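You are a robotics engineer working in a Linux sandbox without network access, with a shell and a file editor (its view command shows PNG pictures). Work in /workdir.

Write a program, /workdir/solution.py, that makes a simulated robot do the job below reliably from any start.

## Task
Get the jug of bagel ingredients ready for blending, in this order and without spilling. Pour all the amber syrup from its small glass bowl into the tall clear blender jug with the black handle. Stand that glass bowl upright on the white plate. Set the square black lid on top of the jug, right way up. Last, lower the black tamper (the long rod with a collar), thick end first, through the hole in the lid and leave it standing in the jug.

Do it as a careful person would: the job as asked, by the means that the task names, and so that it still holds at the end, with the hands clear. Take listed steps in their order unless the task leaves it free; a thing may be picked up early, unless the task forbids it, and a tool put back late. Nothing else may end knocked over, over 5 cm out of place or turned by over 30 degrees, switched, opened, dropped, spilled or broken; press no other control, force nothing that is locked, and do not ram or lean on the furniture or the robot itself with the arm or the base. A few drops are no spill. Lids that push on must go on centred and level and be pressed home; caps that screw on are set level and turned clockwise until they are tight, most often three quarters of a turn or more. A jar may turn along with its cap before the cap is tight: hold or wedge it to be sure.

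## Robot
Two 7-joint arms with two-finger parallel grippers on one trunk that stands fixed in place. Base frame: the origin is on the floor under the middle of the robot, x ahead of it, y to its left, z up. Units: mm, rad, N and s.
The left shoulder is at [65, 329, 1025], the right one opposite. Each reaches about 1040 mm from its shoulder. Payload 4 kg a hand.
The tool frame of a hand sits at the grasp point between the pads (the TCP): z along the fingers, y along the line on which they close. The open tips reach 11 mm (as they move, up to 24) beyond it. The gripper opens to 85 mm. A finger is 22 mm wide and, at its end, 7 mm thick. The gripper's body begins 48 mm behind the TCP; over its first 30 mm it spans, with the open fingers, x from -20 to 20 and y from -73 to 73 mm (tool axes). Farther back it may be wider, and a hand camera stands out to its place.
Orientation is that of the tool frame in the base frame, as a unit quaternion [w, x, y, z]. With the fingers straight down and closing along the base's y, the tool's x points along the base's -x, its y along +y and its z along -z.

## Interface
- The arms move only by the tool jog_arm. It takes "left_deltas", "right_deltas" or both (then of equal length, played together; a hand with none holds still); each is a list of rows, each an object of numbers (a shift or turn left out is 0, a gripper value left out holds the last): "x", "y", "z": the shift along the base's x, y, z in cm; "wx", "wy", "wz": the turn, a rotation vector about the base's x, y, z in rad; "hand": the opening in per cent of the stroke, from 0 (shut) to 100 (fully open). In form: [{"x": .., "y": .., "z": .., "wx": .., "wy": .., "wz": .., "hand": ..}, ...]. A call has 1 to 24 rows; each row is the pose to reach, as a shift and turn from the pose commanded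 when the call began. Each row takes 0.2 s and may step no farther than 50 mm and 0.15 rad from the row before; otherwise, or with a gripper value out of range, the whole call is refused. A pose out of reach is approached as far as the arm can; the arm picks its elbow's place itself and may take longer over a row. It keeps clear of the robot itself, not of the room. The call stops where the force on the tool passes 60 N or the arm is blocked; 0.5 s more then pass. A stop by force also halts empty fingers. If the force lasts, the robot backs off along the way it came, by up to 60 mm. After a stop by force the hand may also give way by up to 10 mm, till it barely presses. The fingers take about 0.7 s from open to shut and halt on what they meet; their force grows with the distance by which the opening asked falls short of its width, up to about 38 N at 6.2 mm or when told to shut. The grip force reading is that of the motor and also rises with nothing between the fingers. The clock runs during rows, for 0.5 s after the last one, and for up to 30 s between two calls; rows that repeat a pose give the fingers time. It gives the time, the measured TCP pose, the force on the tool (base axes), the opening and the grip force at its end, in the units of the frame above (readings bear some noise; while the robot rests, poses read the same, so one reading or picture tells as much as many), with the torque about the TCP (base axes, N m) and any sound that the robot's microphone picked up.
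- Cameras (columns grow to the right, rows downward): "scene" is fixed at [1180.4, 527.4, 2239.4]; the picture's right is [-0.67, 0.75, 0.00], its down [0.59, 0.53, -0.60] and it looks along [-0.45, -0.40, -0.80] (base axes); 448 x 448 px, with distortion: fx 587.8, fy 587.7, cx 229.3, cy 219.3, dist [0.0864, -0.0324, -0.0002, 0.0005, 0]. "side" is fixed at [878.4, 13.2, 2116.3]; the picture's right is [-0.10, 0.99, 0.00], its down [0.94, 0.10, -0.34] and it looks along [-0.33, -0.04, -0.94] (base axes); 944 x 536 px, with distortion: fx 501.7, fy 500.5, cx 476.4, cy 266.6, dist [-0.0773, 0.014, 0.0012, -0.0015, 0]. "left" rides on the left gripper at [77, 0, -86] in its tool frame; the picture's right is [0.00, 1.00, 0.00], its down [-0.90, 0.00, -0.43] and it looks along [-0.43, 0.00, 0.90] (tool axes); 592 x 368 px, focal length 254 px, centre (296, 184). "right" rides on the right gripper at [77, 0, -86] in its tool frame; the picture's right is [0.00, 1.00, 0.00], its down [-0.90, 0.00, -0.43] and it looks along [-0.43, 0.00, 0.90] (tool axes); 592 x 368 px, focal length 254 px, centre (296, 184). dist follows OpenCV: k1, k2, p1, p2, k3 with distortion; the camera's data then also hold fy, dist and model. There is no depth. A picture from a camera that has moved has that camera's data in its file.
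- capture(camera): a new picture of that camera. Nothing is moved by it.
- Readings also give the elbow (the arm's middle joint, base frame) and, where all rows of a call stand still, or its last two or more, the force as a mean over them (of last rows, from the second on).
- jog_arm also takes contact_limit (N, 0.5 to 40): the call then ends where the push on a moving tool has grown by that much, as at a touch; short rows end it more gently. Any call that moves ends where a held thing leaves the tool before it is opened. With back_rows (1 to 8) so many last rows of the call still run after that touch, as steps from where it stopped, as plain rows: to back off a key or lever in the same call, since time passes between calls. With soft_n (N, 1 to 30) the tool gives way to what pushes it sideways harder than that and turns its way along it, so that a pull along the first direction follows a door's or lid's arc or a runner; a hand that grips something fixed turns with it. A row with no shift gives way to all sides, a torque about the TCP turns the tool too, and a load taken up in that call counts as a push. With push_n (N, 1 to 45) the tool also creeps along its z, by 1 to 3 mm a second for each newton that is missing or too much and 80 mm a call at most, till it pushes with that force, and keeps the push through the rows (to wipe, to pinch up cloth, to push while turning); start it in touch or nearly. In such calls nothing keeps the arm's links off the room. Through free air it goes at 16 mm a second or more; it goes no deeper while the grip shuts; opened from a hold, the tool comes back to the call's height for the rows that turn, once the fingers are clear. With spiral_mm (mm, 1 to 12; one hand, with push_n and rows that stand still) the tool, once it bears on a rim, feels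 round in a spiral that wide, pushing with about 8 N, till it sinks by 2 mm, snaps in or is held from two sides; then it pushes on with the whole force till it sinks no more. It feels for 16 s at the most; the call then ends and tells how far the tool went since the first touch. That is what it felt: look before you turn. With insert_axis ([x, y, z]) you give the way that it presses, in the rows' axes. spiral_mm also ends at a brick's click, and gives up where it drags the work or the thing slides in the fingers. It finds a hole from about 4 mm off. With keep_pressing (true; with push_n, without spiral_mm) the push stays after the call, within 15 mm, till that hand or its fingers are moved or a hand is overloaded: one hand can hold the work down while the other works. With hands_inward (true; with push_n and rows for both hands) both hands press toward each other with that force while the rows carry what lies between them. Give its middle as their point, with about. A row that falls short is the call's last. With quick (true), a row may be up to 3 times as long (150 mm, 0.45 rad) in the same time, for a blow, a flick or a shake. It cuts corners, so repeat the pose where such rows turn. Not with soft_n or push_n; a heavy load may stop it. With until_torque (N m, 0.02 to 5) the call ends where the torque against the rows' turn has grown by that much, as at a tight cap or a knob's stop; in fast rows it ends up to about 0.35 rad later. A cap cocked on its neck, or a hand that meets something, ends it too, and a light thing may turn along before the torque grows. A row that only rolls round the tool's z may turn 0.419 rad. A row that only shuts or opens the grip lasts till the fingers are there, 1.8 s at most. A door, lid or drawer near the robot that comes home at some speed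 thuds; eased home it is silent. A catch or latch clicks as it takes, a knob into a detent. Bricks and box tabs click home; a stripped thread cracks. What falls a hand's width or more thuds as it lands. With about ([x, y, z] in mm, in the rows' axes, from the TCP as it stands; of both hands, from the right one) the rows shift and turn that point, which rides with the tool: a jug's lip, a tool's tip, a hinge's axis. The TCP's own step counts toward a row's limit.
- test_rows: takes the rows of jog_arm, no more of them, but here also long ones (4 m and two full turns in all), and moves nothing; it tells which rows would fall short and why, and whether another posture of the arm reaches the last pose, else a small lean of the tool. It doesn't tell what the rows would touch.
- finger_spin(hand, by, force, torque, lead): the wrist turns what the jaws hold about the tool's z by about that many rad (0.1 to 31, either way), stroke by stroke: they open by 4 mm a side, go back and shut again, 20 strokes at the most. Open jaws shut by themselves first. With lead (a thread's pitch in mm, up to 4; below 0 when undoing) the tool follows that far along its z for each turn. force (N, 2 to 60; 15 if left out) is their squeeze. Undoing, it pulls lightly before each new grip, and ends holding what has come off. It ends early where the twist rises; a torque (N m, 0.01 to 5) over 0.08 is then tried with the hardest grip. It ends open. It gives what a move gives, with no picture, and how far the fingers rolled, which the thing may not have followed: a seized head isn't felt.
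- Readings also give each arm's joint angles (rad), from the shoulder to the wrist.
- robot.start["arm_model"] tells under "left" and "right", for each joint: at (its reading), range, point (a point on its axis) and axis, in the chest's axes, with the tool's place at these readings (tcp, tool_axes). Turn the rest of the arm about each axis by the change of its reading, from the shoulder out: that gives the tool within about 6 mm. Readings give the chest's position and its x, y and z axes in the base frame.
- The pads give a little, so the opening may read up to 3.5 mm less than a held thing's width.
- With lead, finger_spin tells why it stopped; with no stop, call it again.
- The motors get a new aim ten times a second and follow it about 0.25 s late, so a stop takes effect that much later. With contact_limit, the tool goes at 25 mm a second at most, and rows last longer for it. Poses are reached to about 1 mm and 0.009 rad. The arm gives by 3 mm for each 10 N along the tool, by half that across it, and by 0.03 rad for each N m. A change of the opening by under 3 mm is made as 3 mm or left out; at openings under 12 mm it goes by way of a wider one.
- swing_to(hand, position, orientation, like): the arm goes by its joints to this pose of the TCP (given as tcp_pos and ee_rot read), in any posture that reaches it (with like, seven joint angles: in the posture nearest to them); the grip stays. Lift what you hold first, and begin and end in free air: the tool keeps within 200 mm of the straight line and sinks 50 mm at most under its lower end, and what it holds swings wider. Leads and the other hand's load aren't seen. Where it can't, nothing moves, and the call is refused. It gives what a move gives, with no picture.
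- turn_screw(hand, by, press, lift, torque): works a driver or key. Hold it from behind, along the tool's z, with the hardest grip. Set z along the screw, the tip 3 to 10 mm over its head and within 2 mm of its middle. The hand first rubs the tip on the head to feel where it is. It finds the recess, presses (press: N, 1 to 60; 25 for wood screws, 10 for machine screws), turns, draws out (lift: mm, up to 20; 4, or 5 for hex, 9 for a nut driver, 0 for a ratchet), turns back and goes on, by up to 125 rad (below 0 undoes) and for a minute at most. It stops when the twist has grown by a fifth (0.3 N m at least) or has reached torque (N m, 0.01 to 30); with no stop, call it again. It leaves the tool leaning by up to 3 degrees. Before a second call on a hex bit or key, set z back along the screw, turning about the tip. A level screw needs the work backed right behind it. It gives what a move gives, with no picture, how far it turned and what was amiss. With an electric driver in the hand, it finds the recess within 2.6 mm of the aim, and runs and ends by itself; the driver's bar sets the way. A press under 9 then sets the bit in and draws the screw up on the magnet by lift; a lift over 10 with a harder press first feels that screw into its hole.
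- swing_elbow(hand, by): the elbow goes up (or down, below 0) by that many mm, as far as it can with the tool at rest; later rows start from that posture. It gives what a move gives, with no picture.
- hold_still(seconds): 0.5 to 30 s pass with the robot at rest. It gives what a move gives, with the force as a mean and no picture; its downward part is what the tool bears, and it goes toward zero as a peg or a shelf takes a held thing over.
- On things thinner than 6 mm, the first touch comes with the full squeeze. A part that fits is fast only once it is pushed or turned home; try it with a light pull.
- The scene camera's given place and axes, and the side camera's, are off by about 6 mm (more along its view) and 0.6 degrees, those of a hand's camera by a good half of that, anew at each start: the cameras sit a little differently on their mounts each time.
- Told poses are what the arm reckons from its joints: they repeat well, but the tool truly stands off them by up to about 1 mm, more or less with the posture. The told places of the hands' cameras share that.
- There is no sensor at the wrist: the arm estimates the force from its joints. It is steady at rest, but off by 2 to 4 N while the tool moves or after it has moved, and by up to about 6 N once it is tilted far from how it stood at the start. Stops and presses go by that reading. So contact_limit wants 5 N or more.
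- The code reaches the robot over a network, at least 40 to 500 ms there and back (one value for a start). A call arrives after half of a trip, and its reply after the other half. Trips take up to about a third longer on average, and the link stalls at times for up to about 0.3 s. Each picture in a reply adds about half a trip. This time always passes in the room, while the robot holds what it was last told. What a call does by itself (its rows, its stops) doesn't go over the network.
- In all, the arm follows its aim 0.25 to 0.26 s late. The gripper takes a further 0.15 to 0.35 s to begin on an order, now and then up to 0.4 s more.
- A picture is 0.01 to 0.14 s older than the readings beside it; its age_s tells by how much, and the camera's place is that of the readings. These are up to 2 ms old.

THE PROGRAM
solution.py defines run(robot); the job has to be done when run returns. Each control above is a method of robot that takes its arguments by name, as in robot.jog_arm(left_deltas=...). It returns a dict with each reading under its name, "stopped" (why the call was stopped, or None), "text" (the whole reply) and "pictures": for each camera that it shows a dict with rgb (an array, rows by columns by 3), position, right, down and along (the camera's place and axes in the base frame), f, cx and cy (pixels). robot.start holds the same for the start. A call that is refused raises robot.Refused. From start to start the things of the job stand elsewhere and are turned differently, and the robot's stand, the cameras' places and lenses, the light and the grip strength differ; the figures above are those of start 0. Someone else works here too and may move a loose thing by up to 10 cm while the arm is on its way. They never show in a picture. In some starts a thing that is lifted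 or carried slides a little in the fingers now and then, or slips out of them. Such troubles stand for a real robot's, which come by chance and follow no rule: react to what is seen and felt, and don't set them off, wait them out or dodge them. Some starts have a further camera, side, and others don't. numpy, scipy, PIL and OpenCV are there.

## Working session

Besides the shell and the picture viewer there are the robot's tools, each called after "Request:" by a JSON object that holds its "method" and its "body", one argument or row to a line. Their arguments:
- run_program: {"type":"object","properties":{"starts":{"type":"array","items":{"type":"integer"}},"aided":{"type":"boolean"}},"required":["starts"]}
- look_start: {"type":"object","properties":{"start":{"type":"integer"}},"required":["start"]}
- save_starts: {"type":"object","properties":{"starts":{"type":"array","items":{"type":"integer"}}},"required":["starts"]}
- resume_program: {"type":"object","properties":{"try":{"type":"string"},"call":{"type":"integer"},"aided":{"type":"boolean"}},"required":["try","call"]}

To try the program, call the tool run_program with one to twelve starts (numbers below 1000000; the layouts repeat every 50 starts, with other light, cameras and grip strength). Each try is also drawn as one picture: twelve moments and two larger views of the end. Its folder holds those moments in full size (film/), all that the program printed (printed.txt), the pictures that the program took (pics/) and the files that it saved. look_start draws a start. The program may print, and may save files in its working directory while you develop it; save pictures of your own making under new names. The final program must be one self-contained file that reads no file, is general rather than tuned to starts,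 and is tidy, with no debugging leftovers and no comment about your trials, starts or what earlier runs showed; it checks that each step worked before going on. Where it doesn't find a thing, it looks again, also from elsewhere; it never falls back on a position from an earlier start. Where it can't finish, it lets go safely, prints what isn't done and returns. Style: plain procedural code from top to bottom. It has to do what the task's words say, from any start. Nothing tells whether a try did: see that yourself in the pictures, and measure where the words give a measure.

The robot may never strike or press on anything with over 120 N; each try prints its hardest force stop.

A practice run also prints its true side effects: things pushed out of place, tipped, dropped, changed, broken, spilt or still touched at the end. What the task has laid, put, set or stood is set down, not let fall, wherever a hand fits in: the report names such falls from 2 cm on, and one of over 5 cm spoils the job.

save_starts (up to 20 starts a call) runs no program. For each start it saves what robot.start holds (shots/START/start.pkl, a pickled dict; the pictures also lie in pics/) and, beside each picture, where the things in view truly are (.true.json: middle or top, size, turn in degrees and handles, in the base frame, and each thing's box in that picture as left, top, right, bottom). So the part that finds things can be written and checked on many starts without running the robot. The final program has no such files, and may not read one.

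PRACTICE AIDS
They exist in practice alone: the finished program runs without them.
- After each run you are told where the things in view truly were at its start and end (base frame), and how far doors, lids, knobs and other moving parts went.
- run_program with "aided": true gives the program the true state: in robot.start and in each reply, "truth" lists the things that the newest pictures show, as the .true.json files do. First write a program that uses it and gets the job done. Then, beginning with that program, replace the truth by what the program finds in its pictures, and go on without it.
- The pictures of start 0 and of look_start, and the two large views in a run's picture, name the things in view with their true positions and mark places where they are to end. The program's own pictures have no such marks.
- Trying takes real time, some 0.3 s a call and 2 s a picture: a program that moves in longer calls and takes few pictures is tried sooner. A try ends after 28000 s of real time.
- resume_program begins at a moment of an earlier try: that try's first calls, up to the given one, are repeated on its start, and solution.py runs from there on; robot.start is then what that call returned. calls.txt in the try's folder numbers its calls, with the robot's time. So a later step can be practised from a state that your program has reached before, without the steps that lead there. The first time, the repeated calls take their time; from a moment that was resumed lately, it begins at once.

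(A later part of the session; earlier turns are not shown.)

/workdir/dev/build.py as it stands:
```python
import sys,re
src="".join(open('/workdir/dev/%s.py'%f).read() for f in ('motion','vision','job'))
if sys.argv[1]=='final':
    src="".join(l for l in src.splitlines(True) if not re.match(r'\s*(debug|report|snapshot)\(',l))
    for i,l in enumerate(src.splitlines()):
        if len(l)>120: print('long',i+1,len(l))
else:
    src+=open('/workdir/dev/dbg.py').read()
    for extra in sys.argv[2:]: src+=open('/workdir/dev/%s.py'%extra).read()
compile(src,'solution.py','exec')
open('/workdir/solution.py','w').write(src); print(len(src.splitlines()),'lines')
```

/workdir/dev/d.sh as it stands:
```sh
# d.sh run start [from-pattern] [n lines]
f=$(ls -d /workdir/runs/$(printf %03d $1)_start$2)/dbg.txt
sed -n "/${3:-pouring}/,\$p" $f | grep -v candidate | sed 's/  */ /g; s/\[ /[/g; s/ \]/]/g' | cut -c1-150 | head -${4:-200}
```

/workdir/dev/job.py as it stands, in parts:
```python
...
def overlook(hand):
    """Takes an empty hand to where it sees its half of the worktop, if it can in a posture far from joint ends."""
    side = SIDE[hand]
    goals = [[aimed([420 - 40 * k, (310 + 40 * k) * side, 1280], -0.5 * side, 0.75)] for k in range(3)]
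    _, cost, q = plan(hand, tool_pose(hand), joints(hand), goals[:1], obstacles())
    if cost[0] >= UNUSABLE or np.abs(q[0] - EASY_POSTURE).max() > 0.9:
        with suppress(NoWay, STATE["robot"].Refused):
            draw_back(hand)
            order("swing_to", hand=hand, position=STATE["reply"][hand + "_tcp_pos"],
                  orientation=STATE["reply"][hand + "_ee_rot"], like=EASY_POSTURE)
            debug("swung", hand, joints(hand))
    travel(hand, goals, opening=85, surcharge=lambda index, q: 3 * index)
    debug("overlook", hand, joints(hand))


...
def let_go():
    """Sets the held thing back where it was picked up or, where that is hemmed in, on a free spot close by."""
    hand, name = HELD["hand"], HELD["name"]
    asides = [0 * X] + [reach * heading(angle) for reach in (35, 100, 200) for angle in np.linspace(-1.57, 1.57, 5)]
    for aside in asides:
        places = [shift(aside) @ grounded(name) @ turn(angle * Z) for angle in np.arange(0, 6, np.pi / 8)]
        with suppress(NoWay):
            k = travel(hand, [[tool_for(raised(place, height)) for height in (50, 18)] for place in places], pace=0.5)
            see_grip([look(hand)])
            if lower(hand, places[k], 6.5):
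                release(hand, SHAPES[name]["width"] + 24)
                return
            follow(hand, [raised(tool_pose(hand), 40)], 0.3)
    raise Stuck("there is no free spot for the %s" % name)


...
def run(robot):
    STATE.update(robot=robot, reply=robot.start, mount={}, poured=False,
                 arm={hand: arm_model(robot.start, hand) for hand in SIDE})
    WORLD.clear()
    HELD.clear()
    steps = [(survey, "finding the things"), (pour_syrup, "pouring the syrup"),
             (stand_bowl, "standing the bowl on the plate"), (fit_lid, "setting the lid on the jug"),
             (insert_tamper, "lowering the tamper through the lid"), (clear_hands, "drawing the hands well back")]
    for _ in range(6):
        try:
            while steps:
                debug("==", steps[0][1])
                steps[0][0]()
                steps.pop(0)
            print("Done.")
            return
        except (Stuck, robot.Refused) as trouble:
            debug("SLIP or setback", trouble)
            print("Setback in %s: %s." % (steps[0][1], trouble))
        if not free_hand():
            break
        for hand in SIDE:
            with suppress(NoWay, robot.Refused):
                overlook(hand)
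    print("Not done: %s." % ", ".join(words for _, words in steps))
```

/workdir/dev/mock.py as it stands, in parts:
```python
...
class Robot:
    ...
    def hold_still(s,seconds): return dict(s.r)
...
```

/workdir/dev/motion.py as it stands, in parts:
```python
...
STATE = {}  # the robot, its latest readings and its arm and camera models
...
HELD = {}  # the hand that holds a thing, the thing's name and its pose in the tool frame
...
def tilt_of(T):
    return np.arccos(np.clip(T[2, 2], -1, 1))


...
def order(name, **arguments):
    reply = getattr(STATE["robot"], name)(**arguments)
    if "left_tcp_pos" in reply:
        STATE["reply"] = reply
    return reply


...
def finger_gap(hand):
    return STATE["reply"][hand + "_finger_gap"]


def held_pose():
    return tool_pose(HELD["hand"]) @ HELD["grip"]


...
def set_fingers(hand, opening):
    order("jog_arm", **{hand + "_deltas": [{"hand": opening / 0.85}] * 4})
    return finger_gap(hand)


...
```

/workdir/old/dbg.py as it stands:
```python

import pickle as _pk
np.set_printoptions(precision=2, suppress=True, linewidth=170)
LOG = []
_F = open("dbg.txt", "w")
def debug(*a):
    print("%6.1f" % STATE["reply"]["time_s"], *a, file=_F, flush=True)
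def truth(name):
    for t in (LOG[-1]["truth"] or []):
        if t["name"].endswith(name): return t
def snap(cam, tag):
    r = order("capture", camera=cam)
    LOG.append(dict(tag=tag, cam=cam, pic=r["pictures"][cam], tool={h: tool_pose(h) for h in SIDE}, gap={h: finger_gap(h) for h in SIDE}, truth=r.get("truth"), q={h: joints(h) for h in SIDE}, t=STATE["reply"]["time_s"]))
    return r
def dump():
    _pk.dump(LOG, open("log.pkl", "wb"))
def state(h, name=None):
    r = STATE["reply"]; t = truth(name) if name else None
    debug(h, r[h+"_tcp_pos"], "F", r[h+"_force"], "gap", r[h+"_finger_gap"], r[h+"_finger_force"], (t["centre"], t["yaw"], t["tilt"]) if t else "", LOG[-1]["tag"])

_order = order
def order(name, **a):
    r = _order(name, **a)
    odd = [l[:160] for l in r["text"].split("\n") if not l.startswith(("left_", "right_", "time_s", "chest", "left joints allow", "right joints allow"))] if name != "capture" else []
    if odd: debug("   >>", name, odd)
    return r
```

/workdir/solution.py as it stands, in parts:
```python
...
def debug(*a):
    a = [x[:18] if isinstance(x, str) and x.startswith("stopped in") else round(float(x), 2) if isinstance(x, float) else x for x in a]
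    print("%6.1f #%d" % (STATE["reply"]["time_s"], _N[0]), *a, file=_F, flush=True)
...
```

```bash
cd /workdir; bash dev/d.sh 43 174 "pouring" 45 | cut -c1-130; sed -n 26,48p runs/043_start174/calls.txt | tr '\n' ';'; grep -l "broke the call" runs/*/printed.txt runs/*/dbg.txt
```

```text
 25.6 #14 == pouring the syrup
 25.6 #14 travel right 4 3.3 7 8 [450.31 -290.32 1228.12]
 46.6 #15 travel left 2 1.9 7 10 [467.67 307.29 1041.97]
 49.5 #17 bowl [542. 249. 935.] 1.00 [8] 
 52.0 #19 bowl [542. 249. 935.] 0.98 [9] 
 59.2 #22 gripped bowl 7.7 29.3
 61.5 #24 bowl [540. 246. 994.] 1.00 [10] 
 61.5 #25 jug [562. -39. 1054.] 0.65 [11] 
 61.5 #25 travel left 5 11.2 19 22 [537.01 -93.07 1285.84]
 72.6 #28 bowl [562. -69. 1252.] 1.00 [12] 
 72.6 #29 jug [562. -39. 1054.] 0.62 [13] 
 72.6 #29 jug [562. -39. 1055.] 0.65 [13] 
 76.8 #31 jug [562. -39. 1054.] 0.68 [14] 
 83.2 #33 SLIP or setback the controller broke the call off; the robot may have moved
 83.2 #33 travel left 12 11.3 9 16 [504.3 255.2 1014.4]
 93.6 #34 short left None [-5.3 -53.49 -37.71]
 93.6 #34 travel left 13 12.8 8 16 [504.86 240.26 1014.4]
 101.3 #37 bowl [542. 249. 987.] 1.00 [15] 
 106.7 #39 >> jog_arm ['stopped in row 14 (lef: the force on the tool changed by as much as']
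 108.2 #40 short left stopped in row 14 [5.8 -1.56 -6.08]
 108.2 #40 lowered -0.24 [-0.5, 0.5, 0.6]
 113.0 #42 travel left 0 1.4 3 3 [420. 310. 1280.]
 115.7 #43 overlook left [-1.26 -0.33 -0.47 1.59 -0.86 1.57 1.17]
 115.7 #43 travel right 0 1.5 3 3 [420. -310. 1280.]
 118.6 #44 overlook right [-0.43 -0.27 0.01 1.6 -0.6 1.35 0.93]
 118.6 #44 == pouring the syrup
 118.6 #44 travel right 4 3.3 7 8 [450.98 -292.8 1228.12]
 121.4 #45 travel left 2 1.8 6 10 [467.71 306.16 1041.73]
 124.1 #47 bowl [542. 249. 935.] 1.00 [16] 
 126.6 #49 bowl [543. 249. 935.] 0.98 [17] 
 133.8 #52 gripped bowl 7.9 29.7
 136.1 #54 bowl [541. 247. 994.] 1.00 [18] 
 136.1 #55 jug [561. -39. 1054.] 0.68 [19] 
 136.1 #55 travel left 5 11.6 17 22 [537.08 -93.29 1284.66]
 147.2 #58 bowl [562. -70. 1251.] 1.00 [20] 
 147.2 #59 jug [562. -39. 1054.] 0.70 [21] 
 151.1 #61 jug [562. -39. 1054.] 0.68 [22] 
 198.1 #67 travel left 1 5.6 20 32 [796.98 147.2 1069.75]
 204.5 #69 bowl [828. 169. 1042.] 0.95 [24] 
 204.5 #69 plate [829. 169. 920.] 1.00 [24] 
 204.5 #69 syrup left 0.0
 204.5 #69 == standing the bowl on the plate
 204.5 #69 travel left 1 3.2 20 32 [798.34 145.95 1069.98]
 204.5 #70 bowl [827. 169. 1042.] 0.93 [25] 
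 204.5 #70 plate [829. 169. 920.] 1.00 [25] 
26 67.9 s jog_arm;27 72.6 s jog_arm;28 72.9 s capture;29 73.5 s capture;30 76.8 s jog_arm;31 77.2 s capture;32 83.2 s jog_arm;33 93.6 s jog_arm;34 97.7 s jog_arm;35 101.3 s jog_arm;36 101.7 s capture;37 103.0 s jog_arm;38 106.7 s jog_arm;39 108.2 s hold_still;40 110.5 s jog_arm;41 113.0 s jog_arm;42 115.7 s jog_arm;43 118.6 s jog_arm;44 121.4 s jog_arm;45 124.1 s jog_arm;46 124.5 s capture;47 126.6 s jog_arm;48 127.0 s capture;runs/043_start174/printed.txt
runs/043_start174/dbg.txt
```

```bash
cd /workdir; python - <<'E'
def sub(f,a,b):
    s=open(f).read(); assert s.count(a)==1,(a,s.count(a)); open(f,'w').write(s.replace(a,b))
sub('dev/motion.py','''    reply = getattr(STATE["robot"], name)(**arguments)
    if "left_tcp_pos" in reply:
''','''    """Calls a control and keeps its readings. A move that is refused or broken off counts as stopped."""
    robot = STATE["robot"]
    try:
        reply = getattr(robot, name)(**arguments)
    except robot.Refused as refusal:
        if name == "capture":
            raise
        reply = dict(robot.hold_still(seconds=0.6), stopped=str(refusal))
    if "left_tcp_pos" in reply:
''')
sub('dev/motion.py','''    order("jog_arm", **{hand + "_deltas": [{"hand": opening / 0.85}] * 4})
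    return finger_gap(hand)
''','''    """Opens or shuts the fingers, once more if that is cut short. Gives their gap."""
    for _ in range(2):
        if not order("jog_arm", **{hand + "_deltas": [{"hand": opening / 0.85}] * 4})["stopped"]:
            break
    return finger_gap(hand)
''')
sub('dev/job.py','with suppress(NoWay, STATE["robot"].Refused):','with suppress(NoWay):')
sub('dev/job.py','with suppress(NoWay, robot.Refused):','with suppress(NoWay):')
E
python dev/build.py dev; cat >> solution.py <<'E'


_run2 = run
def run(robot):
    class Flaky:
        Refused, start = robot.Refused, robot.start
        n = 0
        def __getattr__(s, name):
            return getattr(robot, name)
        def jog_arm(s, **a):
            k = [k for k in a if k.endswith("deltas")][0]
            if HELD and len(a[k]) > 12 and "contact_limit" not in a:
                s.n += 1
                tilted = HELD["name"] == "bowl" and 0.9 < tilt_of(held_pose()) < 1.6 and not getattr(Flaky, "done", 0)
                if tilted or s.n in (1, 14, 17, 21):
                    Flaky.done = getattr(Flaky, "done", 0) or tilted
                    debug("BREAK", s.n, tilted)
                    robot.jog_arm(**{k: a[k][:9]})
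                    raise robot.Refused("the controller broke the call off; the robot may have moved")
            return robot.jog_arm(**a)
    _run2(Flaky())
E
```

```text
1483 lines
```

Request:
{"method": "run_program", "body": {
  "starts": [174,3],
  "aided": true
}}

```text
start 174: the program ran to its end; ended at 329 s after 129 calls; force stops 0; side effects: none; picture: runs/044_start174/film.png
truly, at the start (base frame, mm): glass syrup bowl middle [543.0, 250.0, 935.0], turned -2.0 degrees; blender jug middle [563.0, -37.0, 1055.0], turned -122.0 degrees; side plate middle [830.0, 170.0, 920.0], turned -90.0 degrees; blender lid middle [644.0, -396.0, 942.0], turned 178.0 degrees; blender tamper middle [805.0, -207.0, 944.0], turned -142.0 degrees
truly, at the end (base frame, mm): glass syrup bowl middle [829.0, 169.0, 941.0], turned 18.0 degrees; blender jug middle [563.0, -37.0, 1055.0], turned -121.0 degrees; side plate middle [830.0, 170.0, 920.0], turned -90.0 degrees; blender lid middle [567.0, -60.0, 1212.0], turned -121.0 degrees; blender tamper middle [569.0, -66.0, 1202.0], turned -14.0 degrees
truly, parts that move: baking unit top drawer slides from 0 (shut) to 380 (open) mm: 0 at the start, 0 to 0 on the way, 0 at the end; kitchen scale tare button slides from 0 (shut) to 2 (open) mm: -0 at the start, -0 to -0 on the way, -0 at the end
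Done.

start 3: the program ran to its end; ended at 318 s after 128 calls; force stops 0; side effects: none; picture: runs/044_start3/film.png
truly, at the start (base frame, mm): glass syrup bowl middle [651.0, 424.0, 935.0], turned -120.0 degrees; blender jug middle [609.0, -27.0, 1055.0], turned 173.0 degrees; side plate middle [830.0, 170.0, 920.0], turned -90.0 degrees; blender lid middle [585.0, -334.0, 942.0], turned 163.0 degrees; blender tamper middle [805.0, -207.0, 944.0], turned -142.0 degrees
truly, at the end (base frame, mm): glass syrup bowl middle [831.0, 168.0, 941.0], turned -117.0 degrees; blender jug middle [609.0, -28.0, 1055.0], turned 173.0 degrees; side plate middle [830.0, 170.0, 920.0], turned -90.0 degrees; blender lid middle [591.0, -41.0, 1212.0], turned 172.0 degrees; blender tamper middle [589.0, -43.0, 1201.0], turned -21.0 degrees
truly, parts that move: baking unit top drawer slides from 0 (shut) to 380 (open) mm: 0 at the start, 0 to 0 on the way, 0 at the end; kitchen scale tare button slides from 0 (shut) to 2 (open) mm: -0 at the start, -0 to -0 on the way, -0 at the end
Done.
```

```bash
cd /workdir && python dev/build.py final && wc solution.py && cat dev/build.py && tail -30 solution.py
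```

```text
1413 lines
 1413  8315 64128 solution.py
import sys,re
src="".join(open('/workdir/dev/%s.py'%f).read() for f in ('motion','vision','job'))
if sys.argv[1]=='final':
    src="".join(l for l in src.splitlines(True) if not re.match(r'\s*(debug|report|snapshot)\(',l))
    for i,l in enumerate(src.splitlines()):
        if len(l)>120: print('long',i+1,len(l))
else:
    src+=open('/workdir/dev/dbg.py').read()
    for extra in sys.argv[2:]: src+=open('/workdir/dev/%s.py'%extra).read()
compile(src,'solution.py','exec')
open('/workdir/solution.py','w').write(src); print(len(src.splitlines()),'lines')


def clear_hands():
    for hand in SIDE:
        draw_back(hand)


def run(robot):
    STATE.update(robot=robot, reply=robot.start, mount={}, poured=False,
                 arm={hand: arm_model(robot.start, hand) for hand in SIDE})
    WORLD.clear()
    HELD.clear()
    steps = [(survey, "finding the things"), (pour_syrup, "pouring the syrup"),
             (stand_bowl, "standing the bowl on the plate"), (fit_lid, "setting the lid on the jug"),
             (insert_tamper, "lowering the tamper through the lid"), (clear_hands, "drawing the hands well back")]
    for _ in range(6):
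        try:
            while steps:
                steps[0][0]()
                steps.pop(0)
            print("Done.")
            return
        except (Stuck, robot.Refused) as trouble:
            print("Setback in %s: %s." % (steps[0][1], trouble))
        if not free_hand():
            break
        for hand in SIDE:
            with suppress(NoWay):
                overlook(hand)
    print("Not done: %s." % ", ".join(words for _, words in steps))
```

```bash
cd /workdir && sed -n 1,480p solution.py
```

```text
"""Pours the syrup into the blender jug, stands its bowl on the plate, and fits the lid and the tamper.

Things are found by fitting their outlines to the pictures of the hand cameras. One hand works while
the other watches the jug. Lengths are in mm, angles in rad, and poses are 4 x 4 matrices in the base frame.
"""
from contextlib import suppress

import cv2
import numpy as np
from scipy.optimize import least_squares
from scipy.spatial.transform import Rotation

X, Y, Z = np.eye(3)
SIDE = {"left": 1.0, "right": -1.0}
OTHER = {"left": "right", "right": "left"}
CAMERA_AT = np.array([77.0, 0.0, -86.0])

STATE = {}  # the robot, its latest readings and its arm and camera models
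WORLD = {}  # the pose in which each thing was last seen
HELD = {}  # the hand that holds a thing, the thing's name and its pose in the tool frame


class Stuck(Exception):
    """A step that could not be done."""


class NoWay(Stuck):
    """An arm has no clear way to its goals."""


class Slipped(Stuck):
    """The held thing has left the fingers."""


# ---------------------------------------------------------------- geometry

def unit(v):
    v = np.asarray(v, float)
    return v / np.linalg.norm(v, axis=-1, keepdims=True)


def heading(angle):
    return np.array([np.cos(angle), np.sin(angle), 0.0])


def bearing(v):
    return np.arctan2(v[1], v[0])


def shift(v):
    T = np.eye(4)
    T[:3, 3] = v
    return T


def turn(vector):
    T = np.eye(4)
    T[:3, :3] = cv2.Rodrigues(np.asarray(vector, float))[0]
    return T


def turn_vector(T):
    return Rotation.from_matrix(T[..., :3, :3]).as_rotvec()


def apply(T, points):
    return np.asarray(points, float) @ T[:3, :3].T + T[:3, 3]


def inverse(T):
    return np.linalg.inv(T)


def tilt_of(T):
    return np.arccos(np.clip(T[2, 2], -1, 1))


def apart(a, b):
    """How far two poses differ: the distance plus the way that the turn moves a point 80 mm out."""
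    return np.linalg.norm(a[:3, 3] - b[:3, 3]) + 80 * np.linalg.norm(turn_vector(inverse(a) @ b))


def raised(T, height):
    return shift(height * Z) @ T


def backed(T, distance):
    return T @ shift(-distance * Z)


def aimed(point, yaw, pitch):
    """Tool pose whose fingers lean from straight down towards yaw, with the camera on top."""
    return shift(point) @ turn(yaw * Z) @ turn(-pitch * Y) @ turn(np.pi * X)


def sweep(a, b, count, via=()):
    """Poses from a (left out) to b that turn evenly while they pass through the points via."""
    points = np.array([a[:3, 3], *via, b[:3, 3]])
    gone = np.r_[0, np.cumsum(np.linalg.norm(np.diff(points, axis=0), axis=1) + 1e-3)]
    parts = np.arange(1, count + 1) / count
    poses = np.tile(np.eye(4), (count, 1, 1))
    poses[:, :3, :3] = Rotation.from_rotvec(parts[:, None] * turn_vector(b @ inverse(a))).as_matrix() @ a[:3, :3]
    poses[:, :3, 3] = np.transpose([np.interp(parts * gone[-1], gone, points[:, k]) for k in range(3)])
    return list(poses)


def ring(radius, z, power=2.0, count=40):
    """Points on a level circle or, with a higher power, on a rounded square."""
    a = np.arange(count) * 2 * np.pi / count
    c, s = np.cos(a), np.sin(a)
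    r = radius / (np.abs(c) ** power + np.abs(s) ** power) ** (1 / power)
    return np.c_[r * c, r * s, np.full(count, float(z))]


def stack(profile, power=2.0):
    return np.concatenate([ring(radius, z, power) for radius, z in profile])


def block(xs, ys, zs):
    return np.array([[x, y, z] for x in xs for y in ys for z in zs], float)


def ball(centre, radius):
    return centre + radius * stack([(np.cos(a), np.sin(a)) for a in np.linspace(-1.3, 1.3, 7)])[::2]


# ---------------------------------------------------------------- the things

COUNTER = 910.0
WORKTOP = np.array([[380.0, -675.0], [980.0, 675.0]])
JUG_HEIGHT, LID_HEIGHT, LID_SINKS, COLLAR_AT = 289.0, 64.0, 15.0, 191.0
BOWL_HEIGHT, BOWL_RADIUS, PLATE_FLOOR = 50.0, 42.0, 7.0
CORNERWISE = turn(np.pi / 4 * Z)
HANDLE = [ball([r, 0, z], radius) for r, z, radius in
          ((83.4, 238.6, 19.2), (108.6, 228.7, 16.4), (111.9, 208.2, 14.5), (106.2, 126, 14.8), (99.2, 100, 12))]
BOWL_GLASS = stack([(25, 0), (BOWL_RADIUS, 30), (BOWL_RADIUS, BOWL_HEIGHT)])
JUG_GLASS = np.r_[apply(CORNERWISE, stack([(53, 42), (69, JUG_HEIGHT)], 4.5)), ring(15, JUG_HEIGHT) - 97 * X]

# Each thing in its own frame. bodies: convex parts that make its outline. rim: a bright line that stands in for
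# the outline. vague: how well the outline is known. filling and glass: what hides and what blurs its far parts.
# glare: the height from which it shines at a low sight. look: its colour. rest and yaws: its poses on the
# worktop. balls: its bulk. width: its thickness where it is gripped.
SHAPES = {
    "jug": {
        "bodies": [apply(CORNERWISE, stack([(57.6, 0), (57.5, 28), (50.3, 41)], 6.2))]
        + [np.r_[a, b] for a, b in zip(HANDLE, HANDLE[1:])],
        "filling": [apply(CORNERWISE, stack([(53, 44), (60, 140), (62, 200)], 4.5))], "glass": [JUG_GLASS],
        "look": "dark", "rest": np.eye(4), "yaws": np.radians(np.arange(0, 360, 12))},
    "lid": {
        "bodies": [stack([(66.9, 25), (64.2, 59), (60.9, LID_HEIGHT)], 4.1), stack([(56.9, 0), (57.4, 25)], 3.9)]
        + [block((s * a, s * 85.5), (-26.5, 26.5), (z, 54)) for s in (1, -1) for a, z in ((60, 48), (79.6, 24))],
        "glare": 53, "look": "dark", "rest": np.eye(4), "yaws": np.radians(np.arange(0, 180, 15)),
        "balls": np.c_[np.r_[block((-33, 33), (-33, 33), [34]), block((-55, 55), [0], [34])], np.full(6, 38)],
        "width": 38.7},
    "tamper": {
        "bodies": [stack([(7.9, 0), (14.2, 6), (17.4, 15), (19.6, COLLAR_AT)]),
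                   stack([(39.6, COLLAR_AT), (39.6, 195.6)]), stack([(12.7, 195.6), (14.6, 260)]),
                   stack([(14.6, 260), (16.3, 279.4), (13.5, 290), (8.4, 295)])],
        "look": "dark", "rest": shift(34 * Z) @ turn((np.pi / 2 - 0.124) * Y) @ shift(-147.5 * Z),
        "yaws": np.radians(np.arange(0, 360, 10)),
        "balls": np.c_[block([0], [0], (18, 55, 95, 135, 193, 275)), (20, 20, 22, 22, 40, 20)], "width": 28},
    "bowl": {
        "bodies": [stack([(22, 4), (30, 16)])], "rim": ring(40.5, BOWL_HEIGHT - 1, count=72),
        "look": "amber", "rest": np.eye(4), "yaws": [0], "balls": np.array([[0, 0, 38, 46]]), "width": 6},
    "plate": {"bodies": [stack([(99, 19)])], "vague": 0.8, "look": "white", "rest": np.eye(4), "yaws": [0]},
}
EMPTY_BOWL = {"bodies": [stack([(25, 0), (39, 30), (41.3, 49)])], "look": "greenish", "rest": np.eye(4), "yaws": [0]}

# Upright posts (x, y, z of the top, radius) in each thing's frame that the arms keep clear of.
POSTS = {"jug": [[0, 0, JUG_HEIGHT, 84], [-85, 0, JUG_HEIGHT, 28], [108, 0, 258, 22]],
         "lid": [[0, 0, LID_HEIGHT, 88]], "bowl": [[0, 0, BOWL_HEIGHT, 44]], "plate": [[0, 0, 20, 100]],
         "tamper": [[0, 0, 20, 22], [0, 0, 110, 22], [0, 0, 193, 40], [0, 0, 280, 20]]}


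# ---------------------------------------------------------------- arm model and path checks

# Balls (x, y, z, radius) in the tool frame that cover the wrist, camera and gripper.
HAND_BALLS = np.array([
    [0, 0, -300, 52], [0, 0, -245, 50], [0, 0, -195, 46], [0, 0, -150, 44], [0, 0, -110, 42],
    [62, 25, -125, 34], [62, -25, -125, 34], [72, 0, -100, 26],
    [0, 45, -65, 26], [0, -45, -65, 26], [0, 42, -30, 20], [0, -42, -30, 20],
    [0, 0, 8, 14]], float)
UNUSABLE = 100.0


def arm_model(start, hand):
    told = start["arm_model"][hand]
    origin, axes = np.array(start["chest position"]), np.array(start["chest axes"])
    axis = unit(np.array(told["axis"]) @ axes)
    tool = shift(origin + np.array(told["tcp"]) @ axes)
    tool[:3, :3] = Rotation.from_matrix((np.array(told["tool_axes"]) @ axes).T).as_matrix()
    return {"at": np.array(told["at"]), "range": np.array(told["range"]), "axis": axis, "tool": tool,
            "point": origin + np.array(told["point"]) @ axes,
            "skew": np.cross(np.eye(3)[None], axis[:, None])}


def shoulder(hand):
    return STATE["arm"][hand]["point"][1]


def joints(hand):
    return np.array(STATE["reply"][hand + "_joint angles"], float)


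def forward(hand, q):
    """Tool poses, joint points and joint axes for a batch of postures."""
    arm = STATE["arm"][hand]
    T = np.tile(np.eye(4), (len(q), 1, 1))
    points, axes = np.zeros((2, len(q), 7, 3))
    for i in range(7):
        points[:, i] = T[:, :3, :3] @ arm["point"][i] + T[:, :3, 3]
        axes[:, i] = T[:, :3, :3] @ arm["axis"][i]
        a, K = (q[:, i] - arm["at"][i])[:, None, None], arm["skew"][i]
        T[:, :3, :3] = T[:, :3, :3] @ (np.eye(3) + np.sin(a) * K + (1 - np.cos(a)) * (K @ K))
        T[:, :3, 3] = points[:, i] - T[:, :3, :3] @ arm["point"][i]
    return T @ arm["tool"], points, axes


def solve(hand, q, goals, rounds):
    """Moves a batch of postures to tool poses, shunning joint ends. Gives postures and misses."""
    low, high = STATE["arm"][hand]["range"].T
    for k in range(rounds + 1):
        T, points, axes = forward(hand, q)
        error = np.c_[(goals[:, :3, 3] - T[:, :3, 3]) / 300,
                      turn_vector(goals[:, :3, :3] @ T[:, :3, :3].transpose(0, 2, 1))]
        if k == rounds:
            return q, 300 * np.linalg.norm(error, axis=1)
        Jt = np.concatenate([np.cross(axes, T[:, None, :3, 3] - points) / 300, axes], axis=2)
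        J = Jt.transpose(0, 2, 1)
        drift = 0.2 * (k < rounds - 1) * (np.exp((low - q) / 0.25) - np.exp((q - high) / 0.25))
        rest = np.linalg.solve(J @ Jt + 1e-3 * np.eye(6), error[..., None] - J @ drift[..., None])
        dq = drift + (Jt @ rest)[..., 0]
        q = np.clip(q + dq / np.maximum(1, np.abs(dq).max(axis=1) / 0.4)[:, None], low, high)


def arm_balls(hand, q, load=None):
    """Centres and radii of balls that cover the arm, its hand and the balls of a load."""
    T, points, _ = forward(hand, q)
    carried = HAND_BALLS if load is None else np.r_[HAND_BALLS, load]
    links = [points[:, a] + s * (points[:, b] - points[:, a])
             for a, b in ((1, 3), (3, 5)) for s in (0.2, 0.4, 0.6, 0.8, 1.0)]
    centres = np.concatenate([np.stack(links, axis=1),
                              carried[:, :3] @ T[:, :3, :3].transpose(0, 2, 1) + T[:, None, :3, 3]], axis=1)
    return centres, np.r_[np.full(len(links), 52.0), carried[:, 3]]


def load_balls(name, grip):
    balls = SHAPES[name]["balls"]
    return np.c_[apply(grip, balls[:, :3]), balls[:, 3]]


def posts_of(name):
    return np.array([[*(apply(WORLD[name], point) + (name == "tamper") * radius * Z), radius]
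                     for *point, radius in POSTS[name]])


def obstacles(skip=()):
    """Posts for the counter, the robot's mast, the known things and the clutter behind them."""
    posts = [[1300, 0, COUNTER, 1000], [0, 0, 2500, 70]]
    for name in WORLD:
        if name not in skip and name != HELD.get("name"):
            posts.extend(posts_of(name))
    if WORLD:
        posts.append([max(pose[0, 3] for pose in WORLD.values()) + 135 + 5000, 0, COUNTER + 130, 5000])
    return np.array(posts, float)


def room_left(centres, radii, posts):
    """Least gap between balls and posts."""
    beside = np.linalg.norm(centres[..., None, :2] - posts[:, :2], axis=-1) - posts[:, 3]
    above = centres[..., None, 2] - posts[:, 2]
    gap = np.where((beside > 0) & (above > 0), np.hypot(beside, above), np.maximum(beside, above))
    return (gap.min(axis=-1) - radii).min(axis=-1)


def rate_paths(hand, paths, q, posts, load=None):
    """Plays paths of equal length on the arm model, from posture q. Gives their costs and last postures."""
    paths = np.array(paths)
    low, high = STATE["arm"][hand]["range"].T
    others, other_radii = arm_balls(OTHER[hand], joints(OTHER[hand])[None])

    def clearance(postures):
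        centres, radii = arm_balls(hand, postures, load)
        between = np.linalg.norm(centres[:, 4:, None] - others[0, 4:], axis=-1) - other_radii[4:] - radii[4:, None]
        return np.minimum(room_left(centres, radii, posts), between.min(axis=(1, 2)) - 30)

    least_gap = min(6, clearance(q[None])[0] - 3)
    least_margin = min(0.03, np.minimum(q - low, high - q).min() - 0.02)
    q = np.tile(q, (len(paths), 1))
    cost, faults = np.zeros((2, len(paths)))
    peaks = np.zeros((2, len(paths)))
    for k in range(paths.shape[1]):
        before = q
        q, miss = solve(hand, q, paths[:, k], 4)
        gap, margin = clearance(q), np.minimum(q - low, high - q).min(axis=1)
        bend = np.minimum(np.abs(q[:, 5]), q[:, 3] - 0.15)
        strains = np.array([60 * np.clip(1 - margin / 0.35, 0, 1) ** 2 + 20 * np.clip(1 - bend / 0.4, 0, 1) ** 2,
                            60 * np.clip(1 - gap / 45, 0, 1) ** 2])
        faults += (miss > 4) | (gap < least_gap) | (margin < least_margin)
        cost += np.linalg.norm(q - before, axis=1) + 0.5 * strains.sum(axis=0) / paths.shape[1]
        peaks = np.maximum(peaks, strains * (k > 1))
    return np.minimum(cost + 0.2 * peaks.sum(axis=0), UNUSABLE - 1) + UNUSABLE * (faults > 0), q


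def ways_between(hand, start, goal):
    """Some free-air paths of the tool from start to goal."""
    a, b = start[:3, 3], goal[:3, 3]
    aside, top = shoulder(hand) + [340, 30 * SIDE[hand], 200], max(a[2], b[2])
    vias = [[], [np.r_[a[:2], top], np.r_[b[:2], top]], [np.r_[a[:2], top + 60], np.r_[b[:2], top + 60]],
            [a - 90 * start[:3, 2], b - 90 * goal[:3, 2]], [(a + b) / 4 + aside / 2], [aside],
            [np.r_[(a[:2] + aside[:2]) / 2, top + 10]], [np.r_[(b[:2] + aside[:2]) / 2, top + 10]]]
    low_end = min(a, b, key=lambda point: point[2])
    for step in (90 * Y, 150 * Y - 60 * X):
        out = low_end + step * [1, SIDE[hand], 1] + 20 * Z
        vias.append([out, np.r_[out[:2], top + 10]][::1 if low_end is a else -1])
    return [sweep(start, goal, 24, via) for via in vias]


def plan(hand, start, q, goals, posts, load=None):
    """The best way to each goal, itself a short path. Gives the ways, their costs and the last postures."""
    ways = np.array([ways_between(hand, start, goal[0]) for goal in goals])
    paths = [[*way, *goal[1:]] for options, goal in zip(ways, goals) for way in options]
    cost, q = rate_paths(hand, paths, q, posts, load)
    cost, q = cost.reshape(len(goals), -1), q.reshape(len(goals), -1, 7)
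    best = np.arange(len(goals)), cost.argmin(axis=1)
    return ways[best], cost[best], q[best]


# ---------------------------------------------------------------- moving

def order(name, **arguments):
    """Calls a control and keeps its readings. A move that is refused or broken off counts as stopped."""
    robot = STATE["robot"]
    try:
        reply = getattr(robot, name)(**arguments)
    except robot.Refused as refusal:
        if name == "capture":
            raise
        reply = dict(robot.hold_still(seconds=0.6), stopped=str(refusal))
    if "left_tcp_pos" in reply:
        STATE["reply"] = reply
    return reply


def tool_pose(hand):
    w, x, y, z = STATE["reply"][hand + "_ee_rot"]
    T = shift(STATE["reply"][hand + "_tcp_pos"])
    T[:3, :3] = Rotation.from_quat([x, y, z, w]).as_matrix()
    return T


def finger_gap(hand):
    return STATE["reply"][hand + "_finger_gap"]


def held_pose():
    return tool_pose(HELD["hand"]) @ HELD["grip"]


def tool_for(pose):
    """The tool pose that brings the held thing to a pose."""
    return pose @ inverse(HELD["grip"])


def is_gripped(name, gap):
    return gap > 0.42 * SHAPES[name]["width"]


def feel_grip():
    if HELD and not is_gripped(HELD["name"], finger_gap(HELD["hand"])):
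        raise Slipped("the %s slipped out of the fingers" % HELD["name"])


def next_rows(poses, pace):
    """Cuts the poses of up to 24 rows, eased at both ends, from a path. Gives them and the rest of the path."""
    poses = np.array(poses)
    moves = np.linalg.norm(np.diff(poses[:, :3, 3], axis=0), axis=1) / 44
    turns = np.linalg.norm(turn_vector(poses[1:, :3, :3] @ poses[:-1, :3, :3].transpose(0, 2, 1)), axis=1) / 0.13
    gone = np.r_[0, np.cumsum(np.maximum(moves, turns) / pace + 1e-6)]
    calls = np.ceil(gone[-1] / 22)
    length = gone[-1] / calls
    count = int(np.ceil(length)) + (2 if length > 1 else 0)
    steps = np.minimum(1, np.minimum(np.arange(count) + 0.5, count - np.arange(count) - 0.5) / 2)
    cut = []
    for s in length * np.cumsum(steps) / steps.sum():
        i = min(np.searchsorted(gone, s, side="right") - 1, len(poses) - 2)
        part = (s - gone[i]) / (gone[i + 1] - gone[i])
        T = turn(part * turn_vector(poses[i + 1] @ inverse(poses[i]))) @ poses[i]
        T[:3, 3] = poses[i, :3, 3] + part * (poses[i + 1, :3, 3] - poses[i, :3, 3])
        cut.append(T)
    return cut, list(poses[i + 1:]) if calls > 1 else []


def follow(hand, poses, pace=1.0, opening=None, **options):
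    """Takes the tool through the poses. Tells whether it got to the last one without a stop."""
    poses = list(poses)
    while poses:
        origin = tool_pose(hand)
        cut, poses = next_rows([origin] + poses, pace)
        rows = [dict(zip(("x", "y", "z", "wx", "wy", "wz"),
                         np.r_[(T[:3, 3] - origin[:3, 3]) / 10, turn_vector(T @ inverse(origin))].tolist()))
                for T in cut]
        if opening is not None:
            rows[0]["hand"] = opening / 0.85
        stopped = order("jog_arm", **{hand + "_deltas": rows}, **options)["stopped"]
        if stopped and HELD:
            order("hold_still", seconds=0.6)
        feel_grip()
        if stopped or apart(cut[-1], tool_pose(hand)) > 9:
            return False
    return True


def set_fingers(hand, opening):
    """Opens or shuts the fingers, once more if that is cut short. Gives their gap."""
    for _ in range(2):
        if not order("jog_arm", **{hand + "_deltas": [{"hand": opening / 0.85}] * 4})["stopped"]:
            break
    return finger_gap(hand)


def travel(hand, goals, skip=(), pace=1.0, opening=None, surcharge=None):
    """Goes through free air to the start of the handiest goal, each a short path. Gives its index."""
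    load = load_balls(HELD["name"], HELD["grip"]) if HELD.get("hand") == hand else None
    shunned = np.zeros(len(goals))
    for _ in range(4):
        ways, cost, q = plan(hand, tool_pose(hand), joints(hand), goals, obstacles(skip), load)
        if surcharge:
            cost = cost + [surcharge(i, q[i]) if cost[i] < UNUSABLE else 0 for i in range(len(goals))]
        best = np.argmin(cost + shunned)
        if cost[best] >= UNUSABLE:
            break
        if apart(tool_pose(hand), goals[best][0]) < 3 and opening is None or follow(hand, ways[best], pace, opening):
            return best
        shunned[best] += 10
    raise NoWay("the %s arm finds no clear way" % hand)


# ---------------------------------------------------------------- pictures

def project(view, points):
    local = (np.asarray(points, float) - view["pose"][:3, 3]) @ view["pose"][:3, :3]
    return (local[..., :2] / np.maximum(local[..., 2:], 5)) * view["K"].diagonal()[:2] + view["K"][:2, 2]


def onto_level(view, pixels, z):
    """Where the rays through pixels meet the level plane at height z."""
    rays = np.c_[pixels, np.ones(len(pixels))] @ (view["pose"][:3, :3] @ inverse(view["K"])).T
    return view["pose"][:3, 3] + rays * (z - view["pose"][2, 3]) / rays[:, 2:]


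def sample(image, pixels):
    maps = np.clip(pixels, -50, 5000).astype(np.float32).reshape(-1, pixels.shape[-2], 2)
    values = cv2.remap(image, maps, None, cv2.INTER_LINEAR)
    return values.reshape(pixels.shape[:-1] + image.shape[2:])


def cover(view, points, grow):
    """Marks the pixels of a convex body, and some around them, as not free."""
    ahead = (points - view["pose"][:3, 3]) @ view["pose"][:3, 2] > 15
    if ahead.sum() >= 3:
        hull = cv2.convexHull(np.rint(project(view, points[ahead])).astype(np.int32))
        cv2.fillConvexPoly(view["free"], hull, 0)
        cv2.polylines(view["free"], [hull], True, 0, 2 * grow)


def gripper_bodies(gap):
    """Convex bodies, in the tool frame, that cover the fingers and the palm."""
    tip = 24.5 - 13.5 * (gap / 85) ** 2.4
    bodies = [np.r_[block((-22, 22), (-45, 45), (-48,)), block((-36, 36), (-45, 45), (-100,))]]
    for side in (1, -1):
        inner = side * gap / 2
        root = block((-15, 15), (inner, inner + side * 24), (tip - 40,))
        bodies.append(np.r_[block((-11, 11), (inner, inner + side * 8), (tip,)), root])
        bodies.append(np.r_[root, block((-20, 20), (side * 8, side * 70), (-70,)),
                            block((-15, 15), (side * (64 + gap / 8),), (-45,))])
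    return bodies


def hide_robot(view):
```

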